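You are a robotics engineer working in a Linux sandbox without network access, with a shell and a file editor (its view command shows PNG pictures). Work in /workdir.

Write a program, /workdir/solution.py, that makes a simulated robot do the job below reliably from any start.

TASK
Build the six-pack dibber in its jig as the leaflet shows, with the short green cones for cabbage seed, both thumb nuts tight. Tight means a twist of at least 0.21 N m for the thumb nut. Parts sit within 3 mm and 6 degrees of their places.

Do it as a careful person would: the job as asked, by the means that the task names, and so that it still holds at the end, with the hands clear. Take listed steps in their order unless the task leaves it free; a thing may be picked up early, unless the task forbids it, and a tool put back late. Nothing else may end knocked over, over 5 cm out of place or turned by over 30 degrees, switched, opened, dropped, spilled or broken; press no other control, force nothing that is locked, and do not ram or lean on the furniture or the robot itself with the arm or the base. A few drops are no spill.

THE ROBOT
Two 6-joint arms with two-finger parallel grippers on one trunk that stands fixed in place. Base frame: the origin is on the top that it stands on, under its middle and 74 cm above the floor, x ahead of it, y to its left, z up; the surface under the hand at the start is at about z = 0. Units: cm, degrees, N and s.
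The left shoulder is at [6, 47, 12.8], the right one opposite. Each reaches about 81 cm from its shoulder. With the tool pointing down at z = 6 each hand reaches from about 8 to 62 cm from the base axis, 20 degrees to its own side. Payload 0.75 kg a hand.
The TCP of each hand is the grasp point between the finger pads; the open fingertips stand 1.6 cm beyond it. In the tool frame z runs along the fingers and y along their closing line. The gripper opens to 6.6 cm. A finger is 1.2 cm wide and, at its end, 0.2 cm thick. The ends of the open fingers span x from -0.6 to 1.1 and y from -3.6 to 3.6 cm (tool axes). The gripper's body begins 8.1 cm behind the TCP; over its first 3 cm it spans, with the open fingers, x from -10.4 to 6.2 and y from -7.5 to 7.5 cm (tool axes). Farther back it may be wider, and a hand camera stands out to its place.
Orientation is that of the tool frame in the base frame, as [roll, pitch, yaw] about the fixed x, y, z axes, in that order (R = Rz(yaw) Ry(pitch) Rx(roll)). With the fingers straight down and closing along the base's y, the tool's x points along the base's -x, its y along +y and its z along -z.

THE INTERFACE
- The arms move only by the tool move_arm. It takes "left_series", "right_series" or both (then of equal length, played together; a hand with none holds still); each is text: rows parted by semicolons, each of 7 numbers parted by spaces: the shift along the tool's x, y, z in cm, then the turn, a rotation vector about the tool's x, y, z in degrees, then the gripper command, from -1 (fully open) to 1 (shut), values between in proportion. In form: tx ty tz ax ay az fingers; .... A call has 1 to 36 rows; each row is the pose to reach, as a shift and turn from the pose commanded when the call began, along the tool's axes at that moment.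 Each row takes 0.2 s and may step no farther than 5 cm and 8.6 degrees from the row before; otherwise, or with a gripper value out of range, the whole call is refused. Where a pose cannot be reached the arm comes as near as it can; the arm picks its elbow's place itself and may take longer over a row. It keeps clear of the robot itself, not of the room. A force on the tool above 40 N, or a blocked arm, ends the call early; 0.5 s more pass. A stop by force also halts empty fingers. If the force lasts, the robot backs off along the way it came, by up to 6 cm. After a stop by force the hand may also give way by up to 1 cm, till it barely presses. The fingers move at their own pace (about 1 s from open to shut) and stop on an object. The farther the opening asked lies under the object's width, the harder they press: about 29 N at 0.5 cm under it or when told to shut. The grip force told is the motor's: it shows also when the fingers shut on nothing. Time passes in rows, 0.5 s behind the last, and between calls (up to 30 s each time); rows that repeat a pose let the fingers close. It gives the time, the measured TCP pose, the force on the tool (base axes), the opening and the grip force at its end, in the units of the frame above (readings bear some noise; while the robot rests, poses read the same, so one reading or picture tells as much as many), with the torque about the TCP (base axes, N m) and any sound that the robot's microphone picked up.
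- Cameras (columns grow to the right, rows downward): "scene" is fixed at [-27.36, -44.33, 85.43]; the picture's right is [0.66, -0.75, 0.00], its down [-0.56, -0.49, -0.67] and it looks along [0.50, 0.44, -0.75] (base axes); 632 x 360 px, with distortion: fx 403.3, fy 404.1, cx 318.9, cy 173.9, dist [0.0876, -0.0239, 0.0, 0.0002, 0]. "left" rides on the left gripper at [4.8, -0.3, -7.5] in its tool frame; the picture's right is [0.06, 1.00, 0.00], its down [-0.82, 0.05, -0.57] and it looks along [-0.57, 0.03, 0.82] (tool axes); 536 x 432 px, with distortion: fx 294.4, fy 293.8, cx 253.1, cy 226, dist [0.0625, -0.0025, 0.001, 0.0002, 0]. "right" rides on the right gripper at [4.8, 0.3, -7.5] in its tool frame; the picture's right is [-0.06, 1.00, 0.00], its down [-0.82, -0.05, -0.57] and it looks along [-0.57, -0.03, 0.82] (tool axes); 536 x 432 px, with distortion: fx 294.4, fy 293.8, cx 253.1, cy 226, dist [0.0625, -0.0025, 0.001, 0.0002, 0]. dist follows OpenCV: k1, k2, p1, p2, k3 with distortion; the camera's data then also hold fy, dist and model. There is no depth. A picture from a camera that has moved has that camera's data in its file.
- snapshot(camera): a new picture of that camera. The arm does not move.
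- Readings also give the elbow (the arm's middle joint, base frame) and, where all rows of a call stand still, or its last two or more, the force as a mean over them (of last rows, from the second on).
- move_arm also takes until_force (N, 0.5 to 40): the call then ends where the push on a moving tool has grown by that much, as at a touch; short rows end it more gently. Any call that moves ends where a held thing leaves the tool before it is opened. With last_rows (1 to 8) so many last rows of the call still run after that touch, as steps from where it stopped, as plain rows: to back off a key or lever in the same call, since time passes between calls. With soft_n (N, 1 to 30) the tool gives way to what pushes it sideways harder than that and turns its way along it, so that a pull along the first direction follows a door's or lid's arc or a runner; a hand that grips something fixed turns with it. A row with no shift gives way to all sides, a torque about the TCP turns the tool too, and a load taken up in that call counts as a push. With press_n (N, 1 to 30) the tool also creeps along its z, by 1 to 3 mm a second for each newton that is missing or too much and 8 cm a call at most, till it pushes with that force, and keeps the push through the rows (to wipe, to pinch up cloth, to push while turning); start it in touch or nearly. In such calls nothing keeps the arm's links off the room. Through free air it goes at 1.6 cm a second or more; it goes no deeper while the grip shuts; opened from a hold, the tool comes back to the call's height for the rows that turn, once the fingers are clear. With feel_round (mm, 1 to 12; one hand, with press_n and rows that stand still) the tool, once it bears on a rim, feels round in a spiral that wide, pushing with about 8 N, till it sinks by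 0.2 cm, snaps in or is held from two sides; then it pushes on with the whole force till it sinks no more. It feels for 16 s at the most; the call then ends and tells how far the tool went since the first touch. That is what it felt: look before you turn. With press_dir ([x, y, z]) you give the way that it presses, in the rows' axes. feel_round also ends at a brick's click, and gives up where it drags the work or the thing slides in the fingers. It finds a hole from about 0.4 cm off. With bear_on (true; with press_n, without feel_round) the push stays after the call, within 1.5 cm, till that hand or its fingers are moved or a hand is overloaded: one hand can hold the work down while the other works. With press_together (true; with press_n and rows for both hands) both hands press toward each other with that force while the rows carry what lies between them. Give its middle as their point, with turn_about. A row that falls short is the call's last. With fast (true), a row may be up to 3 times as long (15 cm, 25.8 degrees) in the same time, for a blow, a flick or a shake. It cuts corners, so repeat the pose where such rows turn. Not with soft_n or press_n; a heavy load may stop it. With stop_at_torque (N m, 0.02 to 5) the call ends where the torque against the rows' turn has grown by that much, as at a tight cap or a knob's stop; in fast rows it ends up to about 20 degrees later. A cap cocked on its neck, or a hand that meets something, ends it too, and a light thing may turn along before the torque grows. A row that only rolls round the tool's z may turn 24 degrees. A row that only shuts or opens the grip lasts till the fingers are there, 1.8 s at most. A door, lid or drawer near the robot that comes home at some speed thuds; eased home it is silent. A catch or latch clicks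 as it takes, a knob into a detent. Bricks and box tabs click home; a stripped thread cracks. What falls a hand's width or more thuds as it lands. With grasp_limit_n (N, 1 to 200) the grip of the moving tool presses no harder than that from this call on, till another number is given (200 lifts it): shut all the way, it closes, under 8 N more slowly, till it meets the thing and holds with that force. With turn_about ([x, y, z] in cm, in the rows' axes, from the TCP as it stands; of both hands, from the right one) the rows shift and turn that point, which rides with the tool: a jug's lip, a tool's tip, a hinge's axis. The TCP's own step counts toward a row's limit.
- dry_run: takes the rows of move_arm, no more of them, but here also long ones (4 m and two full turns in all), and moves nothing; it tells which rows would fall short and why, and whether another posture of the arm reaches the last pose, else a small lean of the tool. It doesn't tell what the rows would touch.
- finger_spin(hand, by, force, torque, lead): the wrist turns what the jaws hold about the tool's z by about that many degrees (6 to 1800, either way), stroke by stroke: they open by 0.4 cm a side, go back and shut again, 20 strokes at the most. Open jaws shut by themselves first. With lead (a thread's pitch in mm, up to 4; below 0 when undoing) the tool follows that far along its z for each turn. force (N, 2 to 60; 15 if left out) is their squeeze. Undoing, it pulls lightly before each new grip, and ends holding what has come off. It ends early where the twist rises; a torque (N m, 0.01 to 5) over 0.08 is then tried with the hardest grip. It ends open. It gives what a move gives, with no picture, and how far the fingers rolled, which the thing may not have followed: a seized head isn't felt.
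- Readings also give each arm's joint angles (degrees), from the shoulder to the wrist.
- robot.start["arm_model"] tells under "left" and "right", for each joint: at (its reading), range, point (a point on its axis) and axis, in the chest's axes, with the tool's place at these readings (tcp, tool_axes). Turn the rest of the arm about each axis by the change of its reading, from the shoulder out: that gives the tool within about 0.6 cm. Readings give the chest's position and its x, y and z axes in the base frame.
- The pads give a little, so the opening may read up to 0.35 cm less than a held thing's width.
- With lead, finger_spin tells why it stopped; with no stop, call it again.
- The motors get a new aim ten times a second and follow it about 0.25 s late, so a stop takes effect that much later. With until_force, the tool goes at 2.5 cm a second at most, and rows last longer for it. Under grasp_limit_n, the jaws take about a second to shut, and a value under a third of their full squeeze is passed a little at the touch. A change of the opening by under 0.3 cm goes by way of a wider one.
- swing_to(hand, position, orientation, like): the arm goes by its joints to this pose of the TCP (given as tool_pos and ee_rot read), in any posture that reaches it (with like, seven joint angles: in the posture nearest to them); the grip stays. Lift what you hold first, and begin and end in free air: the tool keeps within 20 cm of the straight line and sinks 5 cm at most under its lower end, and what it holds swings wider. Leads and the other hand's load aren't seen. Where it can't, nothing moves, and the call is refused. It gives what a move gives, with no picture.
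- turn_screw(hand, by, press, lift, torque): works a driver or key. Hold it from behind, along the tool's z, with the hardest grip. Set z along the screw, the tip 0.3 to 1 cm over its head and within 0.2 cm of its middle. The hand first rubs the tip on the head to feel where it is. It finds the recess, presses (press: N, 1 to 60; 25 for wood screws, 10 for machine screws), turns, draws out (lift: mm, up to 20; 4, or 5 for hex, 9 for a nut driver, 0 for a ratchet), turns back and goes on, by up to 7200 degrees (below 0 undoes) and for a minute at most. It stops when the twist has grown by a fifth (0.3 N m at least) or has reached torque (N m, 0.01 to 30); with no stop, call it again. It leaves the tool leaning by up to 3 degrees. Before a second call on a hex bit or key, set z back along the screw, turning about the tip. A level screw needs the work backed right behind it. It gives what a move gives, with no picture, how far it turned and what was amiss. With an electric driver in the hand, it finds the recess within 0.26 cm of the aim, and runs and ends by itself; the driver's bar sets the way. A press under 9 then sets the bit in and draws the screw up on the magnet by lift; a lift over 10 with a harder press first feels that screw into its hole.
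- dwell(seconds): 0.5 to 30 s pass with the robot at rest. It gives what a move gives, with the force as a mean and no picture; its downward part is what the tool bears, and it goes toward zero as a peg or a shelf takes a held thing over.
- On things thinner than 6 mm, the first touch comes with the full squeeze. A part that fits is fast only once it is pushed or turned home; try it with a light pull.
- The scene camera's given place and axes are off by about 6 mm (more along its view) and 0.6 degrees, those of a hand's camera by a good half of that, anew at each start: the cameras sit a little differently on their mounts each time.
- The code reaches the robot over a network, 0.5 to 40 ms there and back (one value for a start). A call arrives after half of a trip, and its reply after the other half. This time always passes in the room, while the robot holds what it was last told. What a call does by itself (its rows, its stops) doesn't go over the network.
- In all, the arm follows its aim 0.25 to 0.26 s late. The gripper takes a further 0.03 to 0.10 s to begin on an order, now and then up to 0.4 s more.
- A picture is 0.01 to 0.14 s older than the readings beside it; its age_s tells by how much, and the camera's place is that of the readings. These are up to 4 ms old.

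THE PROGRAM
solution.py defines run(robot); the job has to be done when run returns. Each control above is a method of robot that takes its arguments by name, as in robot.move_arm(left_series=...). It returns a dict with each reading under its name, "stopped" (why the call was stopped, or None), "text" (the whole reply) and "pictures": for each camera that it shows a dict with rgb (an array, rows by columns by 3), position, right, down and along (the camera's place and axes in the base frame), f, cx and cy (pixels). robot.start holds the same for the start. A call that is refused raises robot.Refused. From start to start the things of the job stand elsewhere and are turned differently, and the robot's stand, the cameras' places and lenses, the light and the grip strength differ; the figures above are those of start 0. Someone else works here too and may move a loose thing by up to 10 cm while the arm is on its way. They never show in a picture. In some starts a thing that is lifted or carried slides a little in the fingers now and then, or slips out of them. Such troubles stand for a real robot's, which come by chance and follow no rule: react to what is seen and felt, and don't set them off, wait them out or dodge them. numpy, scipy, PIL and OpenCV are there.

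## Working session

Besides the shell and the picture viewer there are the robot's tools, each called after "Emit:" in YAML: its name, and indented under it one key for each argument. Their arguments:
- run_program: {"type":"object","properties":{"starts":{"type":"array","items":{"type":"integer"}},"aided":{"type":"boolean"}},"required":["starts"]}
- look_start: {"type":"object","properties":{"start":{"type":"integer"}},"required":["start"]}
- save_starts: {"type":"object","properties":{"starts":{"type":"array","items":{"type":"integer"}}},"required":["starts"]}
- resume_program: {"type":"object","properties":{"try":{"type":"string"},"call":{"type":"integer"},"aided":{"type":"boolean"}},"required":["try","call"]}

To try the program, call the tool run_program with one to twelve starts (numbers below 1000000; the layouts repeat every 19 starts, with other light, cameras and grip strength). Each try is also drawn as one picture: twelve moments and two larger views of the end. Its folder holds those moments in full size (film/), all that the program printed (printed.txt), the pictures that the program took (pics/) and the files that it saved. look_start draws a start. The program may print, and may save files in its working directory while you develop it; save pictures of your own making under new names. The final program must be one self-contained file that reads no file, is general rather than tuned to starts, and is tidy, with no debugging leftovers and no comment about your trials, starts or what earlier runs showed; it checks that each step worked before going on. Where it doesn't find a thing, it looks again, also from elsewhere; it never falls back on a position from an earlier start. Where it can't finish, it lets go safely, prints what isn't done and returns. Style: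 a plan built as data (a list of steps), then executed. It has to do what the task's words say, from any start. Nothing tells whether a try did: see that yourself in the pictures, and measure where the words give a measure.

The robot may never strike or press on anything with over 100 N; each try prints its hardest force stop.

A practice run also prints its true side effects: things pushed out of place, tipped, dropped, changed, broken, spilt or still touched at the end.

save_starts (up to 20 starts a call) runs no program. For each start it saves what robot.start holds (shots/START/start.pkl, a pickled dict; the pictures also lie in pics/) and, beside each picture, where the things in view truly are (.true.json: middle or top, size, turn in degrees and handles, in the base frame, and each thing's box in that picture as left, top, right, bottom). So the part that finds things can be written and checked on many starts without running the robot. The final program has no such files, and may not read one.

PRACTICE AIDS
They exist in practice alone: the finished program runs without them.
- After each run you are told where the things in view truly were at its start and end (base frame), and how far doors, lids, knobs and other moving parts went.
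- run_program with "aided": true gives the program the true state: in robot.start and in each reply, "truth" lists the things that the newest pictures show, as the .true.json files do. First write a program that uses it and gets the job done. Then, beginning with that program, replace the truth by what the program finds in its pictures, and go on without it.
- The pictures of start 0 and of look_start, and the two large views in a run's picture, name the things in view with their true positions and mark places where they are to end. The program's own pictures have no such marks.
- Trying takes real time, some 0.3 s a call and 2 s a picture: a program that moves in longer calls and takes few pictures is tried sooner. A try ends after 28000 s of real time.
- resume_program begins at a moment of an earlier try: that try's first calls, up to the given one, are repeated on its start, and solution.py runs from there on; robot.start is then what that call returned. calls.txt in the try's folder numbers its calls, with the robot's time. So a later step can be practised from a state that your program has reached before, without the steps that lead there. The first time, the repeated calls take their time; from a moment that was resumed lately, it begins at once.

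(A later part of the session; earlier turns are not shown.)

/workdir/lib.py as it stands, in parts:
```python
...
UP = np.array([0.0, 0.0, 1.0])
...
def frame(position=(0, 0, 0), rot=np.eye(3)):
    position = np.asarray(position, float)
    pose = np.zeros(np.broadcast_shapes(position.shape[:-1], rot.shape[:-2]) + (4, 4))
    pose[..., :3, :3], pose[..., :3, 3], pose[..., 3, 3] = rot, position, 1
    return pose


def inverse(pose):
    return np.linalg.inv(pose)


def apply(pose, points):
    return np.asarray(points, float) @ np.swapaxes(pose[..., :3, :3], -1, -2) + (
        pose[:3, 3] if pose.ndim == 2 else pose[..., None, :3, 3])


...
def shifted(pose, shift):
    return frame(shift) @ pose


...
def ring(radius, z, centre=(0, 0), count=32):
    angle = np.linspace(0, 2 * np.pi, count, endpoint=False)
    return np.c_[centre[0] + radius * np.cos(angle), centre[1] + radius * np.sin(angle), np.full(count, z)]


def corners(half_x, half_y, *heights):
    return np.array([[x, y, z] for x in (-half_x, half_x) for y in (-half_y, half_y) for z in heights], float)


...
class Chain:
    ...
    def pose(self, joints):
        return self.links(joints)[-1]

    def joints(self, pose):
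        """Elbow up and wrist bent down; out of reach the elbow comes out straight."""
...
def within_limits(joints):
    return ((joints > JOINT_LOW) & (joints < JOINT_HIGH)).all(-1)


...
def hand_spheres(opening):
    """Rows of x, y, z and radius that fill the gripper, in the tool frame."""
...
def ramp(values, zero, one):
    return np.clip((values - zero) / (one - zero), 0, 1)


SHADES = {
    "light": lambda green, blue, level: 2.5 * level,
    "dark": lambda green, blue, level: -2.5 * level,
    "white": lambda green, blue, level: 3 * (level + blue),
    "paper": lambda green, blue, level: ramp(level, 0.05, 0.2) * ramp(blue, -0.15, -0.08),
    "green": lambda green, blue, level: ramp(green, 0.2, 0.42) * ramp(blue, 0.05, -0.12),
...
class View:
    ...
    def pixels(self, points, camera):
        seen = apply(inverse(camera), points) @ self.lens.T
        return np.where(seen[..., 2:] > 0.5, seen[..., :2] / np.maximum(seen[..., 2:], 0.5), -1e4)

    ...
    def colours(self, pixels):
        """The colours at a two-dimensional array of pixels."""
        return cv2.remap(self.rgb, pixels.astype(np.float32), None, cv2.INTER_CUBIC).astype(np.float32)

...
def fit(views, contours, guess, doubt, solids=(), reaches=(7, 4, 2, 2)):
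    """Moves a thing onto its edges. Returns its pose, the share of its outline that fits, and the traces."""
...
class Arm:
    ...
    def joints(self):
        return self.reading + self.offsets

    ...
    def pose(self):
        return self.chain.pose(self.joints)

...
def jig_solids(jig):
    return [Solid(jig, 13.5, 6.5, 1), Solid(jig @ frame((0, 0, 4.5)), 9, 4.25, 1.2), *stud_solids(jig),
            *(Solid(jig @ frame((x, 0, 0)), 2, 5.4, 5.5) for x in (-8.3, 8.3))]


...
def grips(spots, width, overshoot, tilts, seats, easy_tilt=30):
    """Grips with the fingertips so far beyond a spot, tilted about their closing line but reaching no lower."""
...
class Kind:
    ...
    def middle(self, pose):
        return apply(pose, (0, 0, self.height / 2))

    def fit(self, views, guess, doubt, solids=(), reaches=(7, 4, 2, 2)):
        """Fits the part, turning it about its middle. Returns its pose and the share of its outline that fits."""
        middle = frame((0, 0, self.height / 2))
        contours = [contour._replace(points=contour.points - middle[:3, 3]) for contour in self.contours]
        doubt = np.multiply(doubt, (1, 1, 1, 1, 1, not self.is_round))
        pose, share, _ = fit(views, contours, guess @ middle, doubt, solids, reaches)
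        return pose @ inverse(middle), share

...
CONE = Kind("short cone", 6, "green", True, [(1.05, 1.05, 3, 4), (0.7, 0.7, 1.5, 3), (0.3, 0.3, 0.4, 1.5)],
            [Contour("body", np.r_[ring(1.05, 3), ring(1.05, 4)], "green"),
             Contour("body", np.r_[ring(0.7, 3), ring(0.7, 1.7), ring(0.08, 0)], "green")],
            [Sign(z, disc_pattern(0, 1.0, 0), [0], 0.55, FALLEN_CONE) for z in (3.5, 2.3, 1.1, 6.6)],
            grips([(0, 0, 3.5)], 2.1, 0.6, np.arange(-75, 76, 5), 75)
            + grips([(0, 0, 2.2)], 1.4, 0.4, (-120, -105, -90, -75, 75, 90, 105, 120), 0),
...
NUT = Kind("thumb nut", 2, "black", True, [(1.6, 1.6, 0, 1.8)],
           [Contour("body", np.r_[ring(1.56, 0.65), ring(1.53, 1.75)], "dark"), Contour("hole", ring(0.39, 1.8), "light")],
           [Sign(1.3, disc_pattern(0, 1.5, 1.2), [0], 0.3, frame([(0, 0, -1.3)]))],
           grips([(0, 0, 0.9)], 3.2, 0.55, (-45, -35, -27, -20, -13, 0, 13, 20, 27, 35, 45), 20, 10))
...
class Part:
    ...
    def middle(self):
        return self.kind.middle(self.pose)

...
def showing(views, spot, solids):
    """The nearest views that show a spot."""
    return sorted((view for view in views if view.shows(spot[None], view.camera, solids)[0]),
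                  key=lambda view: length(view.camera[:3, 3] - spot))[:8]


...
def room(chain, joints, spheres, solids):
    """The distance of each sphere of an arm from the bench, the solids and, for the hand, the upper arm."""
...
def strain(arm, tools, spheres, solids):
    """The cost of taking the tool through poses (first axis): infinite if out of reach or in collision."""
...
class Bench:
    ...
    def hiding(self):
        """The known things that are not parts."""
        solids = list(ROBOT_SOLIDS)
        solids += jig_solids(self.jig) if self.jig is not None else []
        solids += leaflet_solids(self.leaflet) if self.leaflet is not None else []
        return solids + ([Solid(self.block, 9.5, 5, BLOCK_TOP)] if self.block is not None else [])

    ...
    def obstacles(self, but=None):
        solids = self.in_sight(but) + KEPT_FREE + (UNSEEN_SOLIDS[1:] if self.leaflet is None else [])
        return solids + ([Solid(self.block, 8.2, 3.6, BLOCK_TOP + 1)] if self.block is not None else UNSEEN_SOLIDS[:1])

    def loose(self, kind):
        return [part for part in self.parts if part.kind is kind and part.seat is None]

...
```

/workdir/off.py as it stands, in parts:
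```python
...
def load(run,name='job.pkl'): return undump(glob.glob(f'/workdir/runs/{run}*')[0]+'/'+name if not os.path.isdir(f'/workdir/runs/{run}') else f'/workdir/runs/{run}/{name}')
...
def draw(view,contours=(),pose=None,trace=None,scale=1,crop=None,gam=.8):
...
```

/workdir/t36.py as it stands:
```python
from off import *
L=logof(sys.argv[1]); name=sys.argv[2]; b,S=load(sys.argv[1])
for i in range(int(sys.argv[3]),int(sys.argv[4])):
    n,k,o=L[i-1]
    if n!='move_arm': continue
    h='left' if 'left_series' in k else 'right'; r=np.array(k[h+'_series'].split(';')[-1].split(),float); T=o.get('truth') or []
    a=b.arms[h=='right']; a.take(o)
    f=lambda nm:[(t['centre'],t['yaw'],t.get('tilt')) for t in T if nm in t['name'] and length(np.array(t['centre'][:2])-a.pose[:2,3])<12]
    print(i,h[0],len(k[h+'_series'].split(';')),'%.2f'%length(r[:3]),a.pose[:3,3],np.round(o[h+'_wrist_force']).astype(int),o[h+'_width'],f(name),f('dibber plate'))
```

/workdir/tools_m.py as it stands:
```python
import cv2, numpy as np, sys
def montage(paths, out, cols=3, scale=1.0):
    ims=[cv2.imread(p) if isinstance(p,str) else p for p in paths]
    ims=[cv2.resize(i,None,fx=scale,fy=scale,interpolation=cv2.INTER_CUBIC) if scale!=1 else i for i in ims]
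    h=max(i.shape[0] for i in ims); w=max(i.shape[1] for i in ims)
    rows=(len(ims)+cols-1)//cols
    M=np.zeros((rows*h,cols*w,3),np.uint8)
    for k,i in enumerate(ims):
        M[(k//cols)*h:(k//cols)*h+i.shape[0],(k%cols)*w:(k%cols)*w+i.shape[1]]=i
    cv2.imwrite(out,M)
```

View /workdir/v.png

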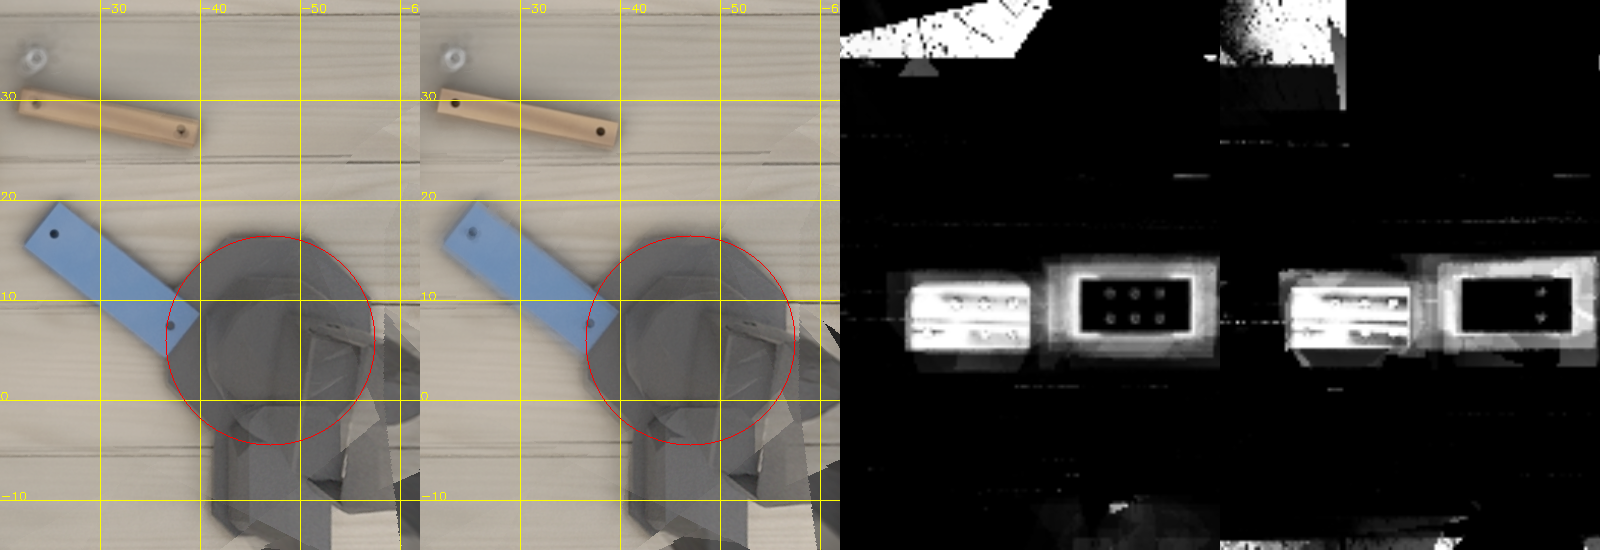

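```bash
cd /workdir && cat > t41.py <<'E'
from off import *
import off
b,S=load('022_start1'); p=b.loose(CONE)[0]; print(apply(inverse(b.jig),p.middle),(inverse(b.jig)@p.pose)[:3,2], b.jig[:3,0])
for play in (1,.7,.5):
  for spot,w,over in ((3.5,2.1,.6),(3.5,2.1,.2),(2.2,1.4,.4),(2.2,1.4,.15)):
    G=grips([(0,0,spot)],w,over,np.arange(-135,136,15),75); tools=(p.pose@CONE.turns)[:,None]@np.array([g.tool for g in G])
    T=np.array([tools,shifted(tools,3*UP),tools@frame(-2.3*UP),tools@frame(-7*UP)])
    c=strain(b.arms[1],T,hand_spheres(w+play),b.obstacles(p)); sp=hand_spheres(w+play)
    j=b.arms[1].chain.joints(T); ok=within_limits(j).all(0); r=room(b.arms[1].chain,j[:,ok],sp,b.obstacles(p)).min((0,2)); k=r.argmax()
    print(play,spot,over,np.isfinite(c).sum(),'best room %.2f'%r[k],'tilt',G[np.argwhere(ok)[k][1]].tilt,'turn',np.argwhere(ok)[k][0]*15)
R=[s for s in S if s[0]=='review'][0][1]; V=showing(R,p.middle,b.hiding())[:4]
def wire(v):
    im=draw(v,CONE.contours,p.pose,scale=3); 
    for x in (-8.3,8.3):
        for u in v.pixels(apply(b.jig@frame((x,0,0)),corners(2,5.4,1,5.5)),v.camera): cv2.circle(im,tuple(((u+.5)*3).astype(int)),3,(255,255,0),-1)
    c=((v.pixels(p.middle[None],v.camera)[0]+.5)*3).astype(int)+200; im=cv2.copyMakeBorder(im,200,200,200,200,0); return im[c[1]-200:c[1]+200,c[0]-200:c[0]+200]
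cv2.imwrite('v.png',np.hstack([wire(v) for v in V]))
E
python t41.py
```

```text
[-12.15  -3.28   2.02] [ 0.23 -0.95  0.21] [-0.01  1.    0.  ]
1 3.5 0.6 0 best room -0.28 tilt -75 turn 45
1 3.5 0.2 0 best room -0.03 tilt -90 turn 45
1 2.2 0.4 0 best room 0.10 tilt -75 turn 30
1 2.2 0.15 4 best room 0.26 tilt -90 turn 30
0.7 3.5 0.6 0 best room -0.18 tilt -75 turn 45
0.7 3.5 0.2 1 best room 0.08 tilt -90 turn 45
0.7 2.2 0.4 1 best room 0.17 tilt -75 turn 30
0.7 2.2 0.15 9 best room 0.33 tilt -90 turn 30
0.5 3.5 0.6 0 best room -0.11 tilt -75 turn 45
0.5 3.5 0.2 4 best room 0.15 tilt -90 turn 45
0.5 2.2 0.4 3 best room 0.22 tilt -75 turn 30
0.5 2.2 0.15 10 best room 0.39 tilt -75 turn 30
```

View /workdir/v.png

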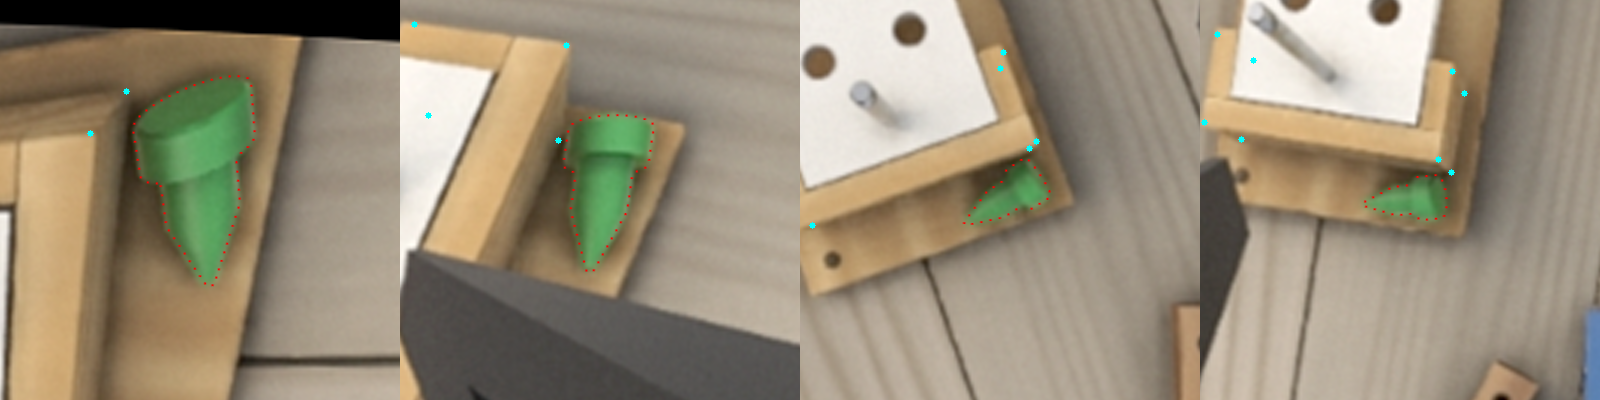

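```bash
cd /workdir && python t36.py 022_start1 "short cone" 97 104 | cut -c1-170; cat > t42.py <<'E'
from off import *
import off
D=[]
for r in ('021_start0','022_start2','022_start3','022_start4'):
    b,S=load(r); D+=[(r,s,b) for s in S if s[0] in('before','held','placed') and s[2]==4]
def ev(name):
    out={}
    for r,(tag,v,k,pose,share,guess,n),b in D:
        p,s=NUT.fit([v],pose,(.1,.1,.05,0,0,0),jig_solids(b.jig) if pose[2,3]<5 else ())
        out.setdefault(tag+('' if tag!='placed' else str(share>.55)),[]).append(s)
    print(name,{k:np.percentile(v,(0,20,50,100)) for k,v in out.items()})
ev('old')
for a,c,lo,hi in ((2.5,1.5,.05,.2),(1.5,1.5,.05,.2),(2.5,3,.0,.25),(1,2,.03,.2)):
    SHADES['dark']=lambda g,bl,l:-a*l+c*ramp(g+bl,lo,hi); ev((a,c,lo,hi))
r,(tag,v,k,pose,share,guess,n),b=[d for d in D if d[0]=='022_start4' and d[1][6]==627][0]
for rad in (1.0,1.3,1.45,1.55,1.65,1.8,2.1,2.6):
    c=v.colours(v.pixels(apply(pose,ring(rad,1.8)),v.camera)[None])[0].mean(0); l=np.log((c+4)/(v.arm.bench_colour+4)); print(rad,c,np.array([l[1]-l[0],l[2]-l[1],l.mean()]))
E
python t42.py
```

```text
97 l 13 21.14 [40.4  11.31 11.08] [ 10 -11   2] 3.12 [([42.0, 11.2, 2.0], 45.0, 0), ([36.4, 20.2, 1.7], 63.0, 39)] []
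99 l 7 5.70 [41.16 11.56  6.81] [ 1 -2  4] 3.12 [([45.3, 2.6, 0.8], 28.0, 76), ([36.4, 20.2, 1.7], 63.0, 39)] []
100 l 5 2.30 [41.53 11.61  4.59] [ 1 -1  3] 3.12 [([45.3, 2.6, 0.8], 28.0, 76), ([36.4, 20.2, 1.7], 63.0, 39)] []
101 l 3 0.55 [41.69 11.58  4.58] [-8  9  0] 3.12 [([45.3, 2.6, 0.8], 28.0, 76), ([36.4, 20.2, 1.7], 63.0, 39)] []
102 l 2 0.00 [41.81 11.65  4.61] [-6  6 -1] 0.0 [([45.3, 2.6, 0.8], 28.0, 76), ([36.4, 20.2, 1.7], 63.0, 39)] []
103 l 2 0.00 [41.81 11.64  4.61] [-4  5  0] 3.09 [([45.3, 2.6, 0.8], 28.0, 76), ([36.4, 20.2, 1.7], 63.0, 39)] []
old {'before': array([0.31, 0.39, 0.63, 0.87]), 'held': array([0.6 , 0.75, 0.88, 1.  ]), 'placedTrue': array([0.69, 0.74, 0.81, 0.88]), 'placedFalse': array([0.13, 0.15, 0.23, 0.33])}
(2.5, 1.5, 0.05, 0.2) {'before': array([0.63, 0.72, 0.76, 0.87]), 'held': array([0.62, 0.77, 0.89, 0.99]), 'placedTrue': array([0.7 , 0.74, 0.8 , 0.91]), 'placedFalse': array([0.1 , 0.14, 0.24, 0.38])}
(1.5, 1.5, 0.05, 0.2) {'before': array([0.63, 0.71, 0.76, 0.88]), 'held': array([0.62, 0.78, 0.89, 0.97]), 'placedTrue': array([0.67, 0.72, 0.8 , 0.9 ]), 'placedFalse': array([0.07, 0.13, 0.18, 0.33])}
(2.5, 3, 0.0, 0.25) {'before': array([0.67, 0.73, 0.79, 0.88]), 'held': array([0.64, 0.83, 0.9 , 0.99]), 'placedTrue': array([0.7 , 0.75, 0.8 , 0.94]), 'placedFalse': array([0.11, 0.15, 0.2 , 0.35])}
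(1, 2, 0.03, 0.2) {'before': array([0.63, 0.72, 0.78, 0.89]), 'held': array([0.62, 0.81, 0.9 , 0.98]), 'placedTrue': array([0.69, 0.74, 0.8 , 0.9 ]), 'placedFalse': array([0.07, 0.13, 0.18, 0.27])}
1.0 [48.5  51.59 56.16] [ 0.09  0.21 -0.87]
1.3 [48.97 52.   56.28] [ 0.09  0.21 -0.86]
1.45 [46.91 48.84 51.06] [ 0.07  0.17 -0.93]
1.55 [46.97 47.31 47.06] [ 0.04  0.13 -0.96]
1.65 [50.62 50.   47.12] [ 0.02  0.08 -0.92]
1.8 [61.66 60.62 55.69] [ 0.02  0.05 -0.75]
2.1 [76.78 75.28 69.12] [ 0.02  0.05 -0.54]
2.6 [88.88 87.25 80.  ] [ 0.02  0.05 -0.4 ]
```

```bash
cd /workdir; wc -l src/*.py; cat src/10_geom.py src/20_view.py
```

```text
  202 src/10_geom.py
  205 src/20_view.py
  119 src/30_arm.py
  112 src/40_things.py
  176 src/45_parts.py
   73 src/50_routes.py
   98 src/55_grasps.py
  147 src/70_job.py
  234 src/80_fit.py
  123 src/90_plan.py
 1489 total
"""Builds the six-pack dibber in its jig: six short cones, keeper plate, two spacers, handle, two thumb nuts.

The hands survey the bench and calibrate themselves on the dibber plate. Then the steps of PLAN are carried out:
each part is measured in the hand camera, gripped, measured again in the grip, fitted and checked.
Units: cm, degrees, N. Poses are 4 x 4 matrices in the base frame; a part's origin is the middle of its underside.
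"""
from collections import namedtuple

import cv2
import numpy as np
from scipy.ndimage import gaussian_filter1d
from scipy.optimize import linear_sum_assignment
from scipy.spatial.transform import Rotation

# ---------------------------------------------------------------- geometry

UP = np.array([0.0, 0.0, 1.0])


def turn(axis, degrees):
    """Rotation matrices about the x (0), y (1) or z (2) axis."""
    angle = np.radians(degrees)
    j, k = (axis + 1) % 3, (axis + 2) % 3
    rot = np.zeros(np.shape(angle) + (3, 3))
    rot[..., axis, axis] = 1
    rot[..., j, j] = rot[..., k, k] = np.cos(angle)
    rot[..., k, j], rot[..., j, k] = np.sin(angle), -np.sin(angle)
    return rot


def frame(position=(0, 0, 0), rot=np.eye(3)):
    position = np.asarray(position, float)
    pose = np.zeros(np.broadcast_shapes(position.shape[:-1], rot.shape[:-2]) + (4, 4))
    pose[..., :3, :3], pose[..., :3, 3], pose[..., 3, 3] = rot, position, 1
    return pose


def inverse(pose):
    return np.linalg.inv(pose)


def apply(pose, points):
    return np.asarray(points, float) @ np.swapaxes(pose[..., :3, :3], -1, -2) + (
        pose[:3, 3] if pose.ndim == 2 else pose[..., None, :3, 3])


def from_row(row):
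    """The pose of a shift and a rotation vector."""
    return frame(row[..., :3], Rotation.from_rotvec(row[..., 3:6], degrees=True).as_matrix())


def to_row(pose):
    return np.concatenate([pose[..., :3, 3], Rotation.from_matrix(pose[..., :3, :3]).as_rotvec(degrees=True)], -1)


def shifted(pose, shift):
    return frame(shift) @ pose


def length(vectors):
    return np.linalg.norm(vectors, axis=-1)


def unit(vectors):
    return vectors / np.maximum(length(vectors), 1e-9)[..., None]


def angle_between(a, b):
    return np.degrees(np.arccos(np.clip(np.sum(unit(a) * unit(b), -1), -1, 1)))


def lean(pose):
    return angle_between(pose[..., :3, 2], UP)


def heading(vector):
    return np.degrees(np.arctan2(vector[..., 1], vector[..., 0]))


def ring(radius, z, centre=(0, 0), count=32):
    angle = np.linspace(0, 2 * np.pi, count, endpoint=False)
    return np.c_[centre[0] + radius * np.cos(angle), centre[1] + radius * np.sin(angle), np.full(count, z)]


def corners(half_x, half_y, *heights):
    return np.array([[x, y, z] for x in (-half_x, half_x) for y in (-half_y, half_y) for z in heights], float)


class Solid:
    """A box standing on the origin of its pose, with its upright edges rounded (so also a cylinder)."""

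    def __init__(self, pose, half_x, half_y, height, rounding=0.0):
        self.into = inverse(pose @ frame((0, 0, height / 2)))
        self.half = np.array([half_x, half_y, height / 2])
        self.middle, self.rounding = apply(pose, (0, 0, height / 2)), rounding

    def distance(self, points):
        d = np.abs(apply(self.into, points)) - self.half
        x, y = d[..., 0] + self.rounding, d[..., 1] + self.rounding
        flat = np.hypot(np.maximum(x, 0), np.maximum(y, 0)) + np.minimum(np.maximum(x, y), 0) - self.rounding
        return np.hypot(np.maximum(flat, 0), np.maximum(d[..., 2], 0)) + np.minimum(np.maximum(flat, d[..., 2]), 0)

    def hides(self, eye, points):
        """Whether the solid stands between the eye and each point."""
        start, rays = apply(self.into, eye), self.into[:3, :3] @ (points - eye).T + 1e-9
        a, b = (-self.half - start)[:, None] / rays, (self.half - start)[:, None] / rays
        enter, leave = np.maximum(np.minimum(a, b).max(0), 0), np.minimum(np.maximum(a, b).min(0), 1)
        hidden = enter < leave
        if self.rounding and hidden.any():
            hidden[hidden] = self.distance(eye + (enter + leave)[hidden, None] / 2 * (points[hidden] - eye)) < 0
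        return hidden


def cylinder(pose, radius, height):
    return Solid(pose, radius, radius, height, radius)


# ---------------------------------------------------------------- the arms

UPPER_ARM, FOREARM, HAND, ELBOW_STRAIGHT = 30.594, 30.0, 19.98, 11.31
TOOL_AXES = np.array([[0.0, 0, 1], [0, 1, 0], [-1, 0, 0]])
POINTING_DOWN = np.diag([-1.0, 1, -1])
JOINT_LOW = np.array([-168, -95, 29, -120, 15, -168])
JOINT_HIGH = np.array([168, 64, 168, 120, 121, 168])
FINGER_OPEN, FINGERTIP = 6.6, 1.6


class Chain:
    """The kinematics of the right arm (side 1) or the left one (side -1), with its shoulder shifted."""

    def __init__(self, side, shift=(0, 0, 0)):
        self.side, self.shoulder = side, np.array([6.0, -47.0 * side, 12.8]) + shift

    def links(self, joints):
        """The elbow, the wrist and the tool's pose."""
        q = np.moveaxis(np.asarray(joints, float), -1, 0)
        swing = turn(2, self.side * q[0])
        elbow = self.shoulder + UPPER_ARM * (swing @ turn(1, q[1] + ELBOW_STRAIGHT - 90))[..., 0]
        forearm = swing @ turn(1, q[1] + q[2] - 90) @ turn(0, self.side * q[3])
        wrist = elbow + FOREARM * forearm[..., 0]
        rot = forearm @ turn(1, q[4]) @ turn(0, self.side * q[5]) @ TOOL_AXES
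        return elbow, wrist, frame(wrist + HAND * rot[..., 2], rot)

    def pose(self, joints):
        return self.links(joints)[-1]

    def joints(self, pose):
        """Elbow up and wrist bent down; out of reach the elbow comes out straight."""
        wrist = pose[..., :3, 3] - HAND * pose[..., :3, 2] - self.shoulder
        reach, swing = length(wrist), heading(wrist)
        bend = np.arccos(np.clip((reach ** 2 - UPPER_ARM ** 2 - FOREARM ** 2) / (2 * UPPER_ARM * FOREARM), -1, 1))
        rise = np.arcsin(wrist[..., 2] / reach) + np.arctan2(FOREARM * np.sin(bend), UPPER_ARM + FOREARM * np.cos(bend))
        lift, elbow = 90 - ELBOW_STRAIGHT - np.degrees(rise), np.degrees(bend) + ELBOW_STRAIGHT
        m = np.swapaxes(turn(2, swing) @ turn(1, lift + elbow - 90), -1, -2) @ pose[..., :3, :3] @ TOOL_AXES.T
        roll, spin = np.arctan2(m[..., 1, 0], -m[..., 2, 0]), np.arctan2(m[..., 0, 1], m[..., 0, 2])
        return np.stack([self.side * swing, lift, elbow, self.side * np.degrees(roll),
                         np.degrees(np.arccos(np.clip(m[..., 0, 0], -1, 1))), self.side * np.degrees(spin)], -1)

    def sag(self, joints):
        """By how much each joint's aim has to lead for the weight that it bears."""
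        elbow, wrist, tool = self.links(joints)
        tcp, outward = tool[..., :3, 3], unit((wrist - self.shoulder) * (1, 1, 0))
        out = [np.sum((point - self.shoulder) * outward, -1) / 100 for point in (elbow, wrist, tcp)]
        lead = np.zeros(np.shape(joints))
        lead[..., 1] = -2.02 * out[0] - 0.25 * out[1] - 1.21 * out[2]
        lead[..., 2] = 0.95 * (out[1] - out[0]) - 2.38 * (out[2] - out[0])
        lead[..., 3] = 0.025 * self.side * np.sum(np.cross(tcp - wrist, UP) * unit(wrist - elbow), -1)
        return lead

    def spheres(self, joints, in_hand):
        """The centres and radii of the spheres in the tool frame, of the forearm and of the upper arm."""
        elbow, wrist, tool = self.links(joints)
        steps = np.linspace(0, 1, 6)[:, None]
        forearm = wrist[..., None, :] + steps * (elbow - wrist)[..., None, :]
        upper_arm = elbow[..., None, :] + steps[1:3] * (self.shoulder - elbow)[..., None, :]
        return np.concatenate([apply(tool, in_hand[:, :3]), forearm, upper_arm], -2), np.r_[in_hand[:, 3], [4.5] * 8]


def within_limits(joints):
    return ((joints > JOINT_LOW) & (joints < JOINT_HIGH)).all(-1)


def finger_section(z):
    """The span in x, the gap to the gripping plane and the thickness of a finger at a z of the tool."""
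    levels = (-8.1, -5.2, -2.3, 0.0, FINGERTIP)
    return [np.interp(z, levels, values) for values in ((-2.5, -2.5, -1.55, -0.8, -0.25), (2.7, 2.7, 1.9, 1.3, 0.85),
                                                        (0.4, 0.4, 0.0, 0.0, 0.0), (2.5, 2.7, 2.1, 1.0, 0.2))]


def hand_spheres(opening):
    """Rows of x, y, z and radius that fill the gripper, in the tool frame."""
    spheres = []
    for z in (1.45, 1.1, 0.65, 0.1, -0.6, -1.5, -2.6, -3.9, -5.2, -6.8):
        back, front, gap, thickness = finger_section(z)
        radius = thickness / 2
        spheres += [(x, sign * (opening / 2 + gap + radius), z, radius)
                    for sign in (-1, 1) for x in np.linspace(back + 0.8 * radius, front - 0.8 * radius, 3)]
    spheres += [(x, y, -9.5, 1.6) for x in (-0.2, 1.0) for y in np.linspace(-6.3, 6.3, 8)]
    spheres += [(5.0, 0, -8.3, 1.15), (3.4, 0, -9.2, 1.2), (-3.8, 0, -12, 2.2)]
    spheres += [(x, y, z, 1.7) for x in (-10.2, -7.4) for y in (-1.4, 1.4) for z in (-11, -12.8)]
    spheres += [(0, 0, z, 3.7) for z in (-12, -15, -18, -21)]
    return np.array(spheres)


# ---------------------------------------------------------------- seeing

Contour = namedtuple("Contour", "role points shade")
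Contour.__doc__ = "The outline of a convex 'body', or of a 'face' or 'hole' on top; the thing has more of the shade."
Trace = namedtuple("Trace", "view points lines owners sought")
Trace.__doc__ = "Points of a thing, the lines in a view on which they were seen, their contours, and the number sought of each."


def camera_pose(picture):
    u, _, v = np.linalg.svd(np.c_[picture["right"], picture["down"], picture["along"]])
    return frame(picture["position"], u @ v)


def ramp(values, zero, one):
    return np.clip((values - zero) / (one - zero), 0, 1)


SHADES = {
    "light": lambda green, blue, level: 2.5 * level,
    "dark": lambda green, blue, level: -2.5 * level,
    "white": lambda green, blue, level: 3 * (level + blue),
    "paper": lambda green, blue, level: ramp(level, 0.05, 0.2) * ramp(blue, -0.15, -0.08),
    "green": lambda green, blue, level: ramp(green, 0.2, 0.42) * ramp(blue, 0.05, -0.12),
    "blue": lambda green, blue, level: ramp(blue, 0.15, 0.33) * ramp(green, 0.1, 0.25),
    "brown": lambda green, blue, level: ramp(green, -0.06, -0.14) * ramp(level, 0.05, -0.1) * ramp(green, -0.5, -0.4),
    "wood": lambda green, blue, level: ramp(blue, -0.08, -0.2) * ramp(green, 0.05, -0.05),
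    "black": lambda green, blue, level: ramp(level, -0.45, -0.75) * ramp(abs(green - 0.07), 0.25, 0.15),
    "grey": lambda green, blue, level: ramp(green + blue, 0.06, 0.16) * ramp(level, -0.25, 0.05) * ramp(green, 0.3, 0.2),
}


class View:
    """An undistorted picture of a hand camera. Its pose follows the arm's calibration."""

    def __init__(self, arm, picture):
        self.arm = arm
        self.reading = arm.nominal.joints(camera_pose(picture) @ inverse(arm.nominal_mount))
        self.lens = np.array([[picture["f"], 0, picture["cx"]], [0, picture["fy"], picture["cy"]], [0, 0, 1]])
        self.size = np.array(picture["rgb"].shape[1::-1])
        source = cv2.initUndistortRectifyMap(self.lens, np.array(picture["dist"], float), None, self.lens,
                                             tuple(self.size), cv2.CV_32FC1)
        self.rgb = cv2.remap(picture["rgb"], *source, cv2.INTER_CUBIC)
        self.clear = ((np.dstack(source) > 2) & (np.dstack(source) < self.size - 3)).all(-1).astype(np.uint8)
        rim = 0.4 if arm.mount is arm.nominal_mount else 0.15
        for sign in (-1, 1):
            finger = [(x, sign * (arm.opening / 2 + y), z) for z in (-5.2, -2.3, 0, FINGERTIP + rim)
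                      for back, front, gap, thickness in [finger_section(z)]
                      for x in (back - rim, front + rim) for y in (gap - rim, gap + thickness + rim)]
            cv2.fillConvexPoly(self.clear, cv2.convexHull(self.pixels(finger, arm.mount).astype(np.int32)), 0)

    @property
    def camera(self):
        return self.arm.chain.pose(self.reading + self.arm.offsets) @ self.arm.mount

    def pixels(self, points, camera):
        seen = apply(inverse(camera), points) @ self.lens.T
        return np.where(seen[..., 2:] > 0.5, seen[..., :2] / np.maximum(seen[..., 2:], 0.5), -1e4)

    def shows(self, points, camera, solids=()):
        """Whether the points are in the picture, behind neither a finger nor one of the solids."""
        column, row = np.clip(self.pixels(points, camera).round().astype(int), 0, self.size - 1).T
        shown = self.clear[row, column] > 0
        if solids and shown.any():
            inside = points[shown]
            shown[shown] = ~np.any([solid.hides(camera[:3, 3], inside) for solid in solids], 0)
        return shown

    def colours(self, pixels):
        """The colours at a two-dimensional array of pixels."""
        return cv2.remap(self.rgb, pixels.astype(np.float32), None, cv2.INTER_CUBIC).astype(np.float32)

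    def shade(self, name, colours):
        """How much the colours have of a shade, judged against the bench's colour."""
        red, green, blue = np.moveaxis(np.log((np.maximum(colours, 0) + 4) / (self.arm.bench_colour + 4)), -1, 0)
        return SHADES[name](green - red, blue - green, (red + green + blue) / 3)

    def trace(self, contours, pose, reach, solids=(), camera=None):
        """Seeks the edges of a thing within so many pixels of where they would be at the pose."""
        camera = self.camera if camera is None else camera
        steps = np.arange(-reach - 2, reach + 2.01, 0.5)
        points, lines, owners, sought = [np.zeros((0, 3))], [np.zeros((0, 3))], [], np.zeros(len(contours))
        for index, contour, local, normals in self.outlines(contours, inverse(pose) @ camera):
            shown = self.shows(apply(pose, local), camera, solids)
            if not shown.any():
                continue
            local, normals = local[shown], normals[shown] * (-1 if contour.role == "hole" else 1)
            pixels = self.pixels(apply(pose, local), camera)
            colours = gaussian_filter1d(self.colours(pixels[:, None] + steps[:, None] * normals[:, None]), 1, axis=1)
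            shade = self.shade(contour.shade, colours)
            slope = length(colours[:, 5:-3] - colours[:, 3:-5]) / self.arm.bench_colour.mean()
            score = slope * np.clip(2 * (shade[:, :-8] - shade[:, 8:]), 0, 1) / (1 + (steps[4:-4] / reach) ** 2)
            best = score[:, 1:-1].argmax(1) + 1
            before, peak, after = (slope[np.arange(len(best)), best + k] for k in (-1, 0, 1))
            fine = np.clip(0.5 * (before - after) / np.minimum(before - 2 * peak + after, -1e-6), -1.5, 1.5)
            found = score[np.arange(len(best)), best] > 0.02
            offsets = np.sum(pixels * normals, -1) + steps[best + 4] + 0.5 * fine
            points.append(local[found])
            lines.append(np.c_[normals, -offsets][found] @ self.lens)
            owners += [index] * found.sum()
            sought[index] = len(local)
        return Trace(self, np.concatenate(points), np.concatenate(lines), np.array(owners, int), sought)

    def outlines(self, contours, camera):
        """Each contour that faces the camera, points along it, and the outward directions there in the picture."""
        outlines = []
        for index, contour in enumerate(contours):
            pixels = self.pixels(contour.points, camera)
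            turned_away = contour.role != "body" and unit(camera[:3, 3] - contour.points.mean(0))[2] < 0.25
            if turned_away or (pixels == -1e4).any():
                continue
            hull = cv2.convexHull(pixels.astype(np.float32), returnPoints=False)[:, 0]
            points, sides = contour.points[hull], pixels[np.roll(hull, -1)] - pixels[hull]
            ends = np.r_[0, np.cumsum(length(sides))]
            count = int(np.clip(ends[-1] / 3, 12, 250))
            side, part = np.divmod(np.interp((np.arange(count) + 0.5) * ends[-1] / count, ends, np.arange(len(ends))), 1)
            side = side.astype(int)
            along = points[side] + part[:, None] * (np.roll(points, -1, 0) - points)[side]
            outlines.append((index, contour, along, self.pixels(along, camera), unit(sides[side, ::-1] * (1, -1))))
        for index, contour, along, pixels, normals in outlines:
            free = np.ones(len(along), bool)
            for _, other, _, rim, outward in outlines:
                if other is not contour and other.role == contour.role == "body":
                    free &= (pixels @ outward.T - np.sum(rim * outward, -1)).max(1) > 0.5
            yield index, contour, along[free], normals[free]


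def misses(trace, pose, camera):
    """By how many pixels the traced points lie beside their lines."""
    seen = apply(inverse(camera) @ pose, trace.points)
    return np.sum(seen * trace.lines, -1) / seen[:, 2]


def solve(errors, start, traces, noise):
    """Robust Gauss-Newton; the unknowns are in units of their doubt, and one view counts as 25 edge points."""
    share = np.concatenate([np.full(len(t.points), min(1, 25 / max(len(t.points), 1))) for t in traces])
    x = np.array(start, float)
    for spread in (8 * noise, 4 * noise, 2 * noise, 1.5 * noise, 1.5 * noise):
        error = errors(x)
        slopes = np.array([errors(x + step) - error for step in 1e-4 * np.eye(len(x))]) / 1e-4
        weighted = slopes * share / (noise ** 2 * (1 + (error / spread) ** 2))
        x -= np.linalg.solve(weighted @ slopes.T + np.eye(len(x)), weighted @ error + x)
    return x


def fit(views, contours, guess, doubt, solids=(), reaches=(7, 4, 2, 2)):
    """Moves a thing onto its edges. Returns its pose, the share of its outline that fits, and the traces."""
    cameras, x, pose = [view.camera for view in views], np.zeros(6), guess

    def errors(y):
        moved = guess @ from_row(y * doubt)
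        return np.concatenate([misses(trace, moved, camera) for trace, camera in zip(traces, cameras)])

    for reach in reaches:
        traces = [view.trace(contours, pose, reach, solids, camera) for view, camera in zip(views, cameras)]
        x = solve(errors, x, traces, 0.2 * reach)
        pose = guess @ from_row(x * doubt)
    fitting = counted = 0
    for trace, camera in zip(traces, cameras):
        close = abs(misses(trace, pose, camera)) < np.maximum(1, 20 / length(apply(pose, trace.points) - camera[:3, 3]))
        weights = 40 / np.maximum(trace.sought, 40)
        fitting, counted = fitting + weights[trace.owners[close]].sum(), counted + weights @ trace.sought
    return pose, fitting / max(counted, 20), traces


class Chart:
    """A level grid over the bench on which views are merged and searched."""

    def __init__(self, low, high, cell=0.25):
        self.cell = cell
        self.grid = np.stack(np.meshgrid(*(np.arange(a, b, cell) for a, b in zip(low, high)), indexing="ij"), -1)

    def merge(self, views, shade, z, solids=()):
        """The mean of a shade over the views at a height, and how well each cell is seen."""
        points = np.dstack([self.grid, np.full(self.grid.shape[:2], z)])
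        total, weights = np.zeros(points.shape[:2]), np.zeros(points.shape[:2])
        for view in views:
            camera = view.camera
            shown = view.shows(points.reshape(-1, 3), camera, solids).reshape(weights.shape)
            distance = length(points[shown] - camera[:3, 3])
            weight = ((camera[2, 3] - z) / distance) ** 3 * np.minimum(35 / distance, 1.3) ** 2
            total[shown] += weight * view.shade(shade, view.colours(view.pixels(points, camera))[shown])
            weights[shown] += weight
        return total / np.maximum(weights, 0.05), weights

    def match(self, image, pattern, radius, yaws):
        """Per cell the best answer to a pattern (a weight for each x and y of a thing), and its yaw."""
        steps = self.cell * np.arange(-round(radius / self.cell), round(radius / self.cell) + 1)
        offsets = np.stack(np.meshgrid(steps, steps, indexing="ij"), -1)
        answers = []
        for yaw in yaws:
            kernel = pattern(*np.moveaxis(offsets @ turn(2, yaw)[:2, :2], -1, 0)).astype(float)
            kernel /= np.where(kernel > 0, kernel[kernel > 0].sum(), max(-kernel[kernel < 0].sum(), 1))
            answers.append(cv2.filter2D(image, cv2.CV_32F, kernel, borderType=cv2.BORDER_CONSTANT))
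        return np.max(answers, 0), np.asarray(yaws)[np.argmax(answers, 0)]

    def peaks(self, score, yaw, least, apart, most):
        """The best cells as (score, x, y, yaw)."""
        score, found = score.copy(), []
        while len(found) < most and score.max() > least:
            cell = np.unravel_index(score.argmax(), score.shape)
            found.append((score[cell], *self.grid[cell], yaw[cell]))
            score[length(self.grid - self.grid[cell]) < apart] = -1
        return found
```

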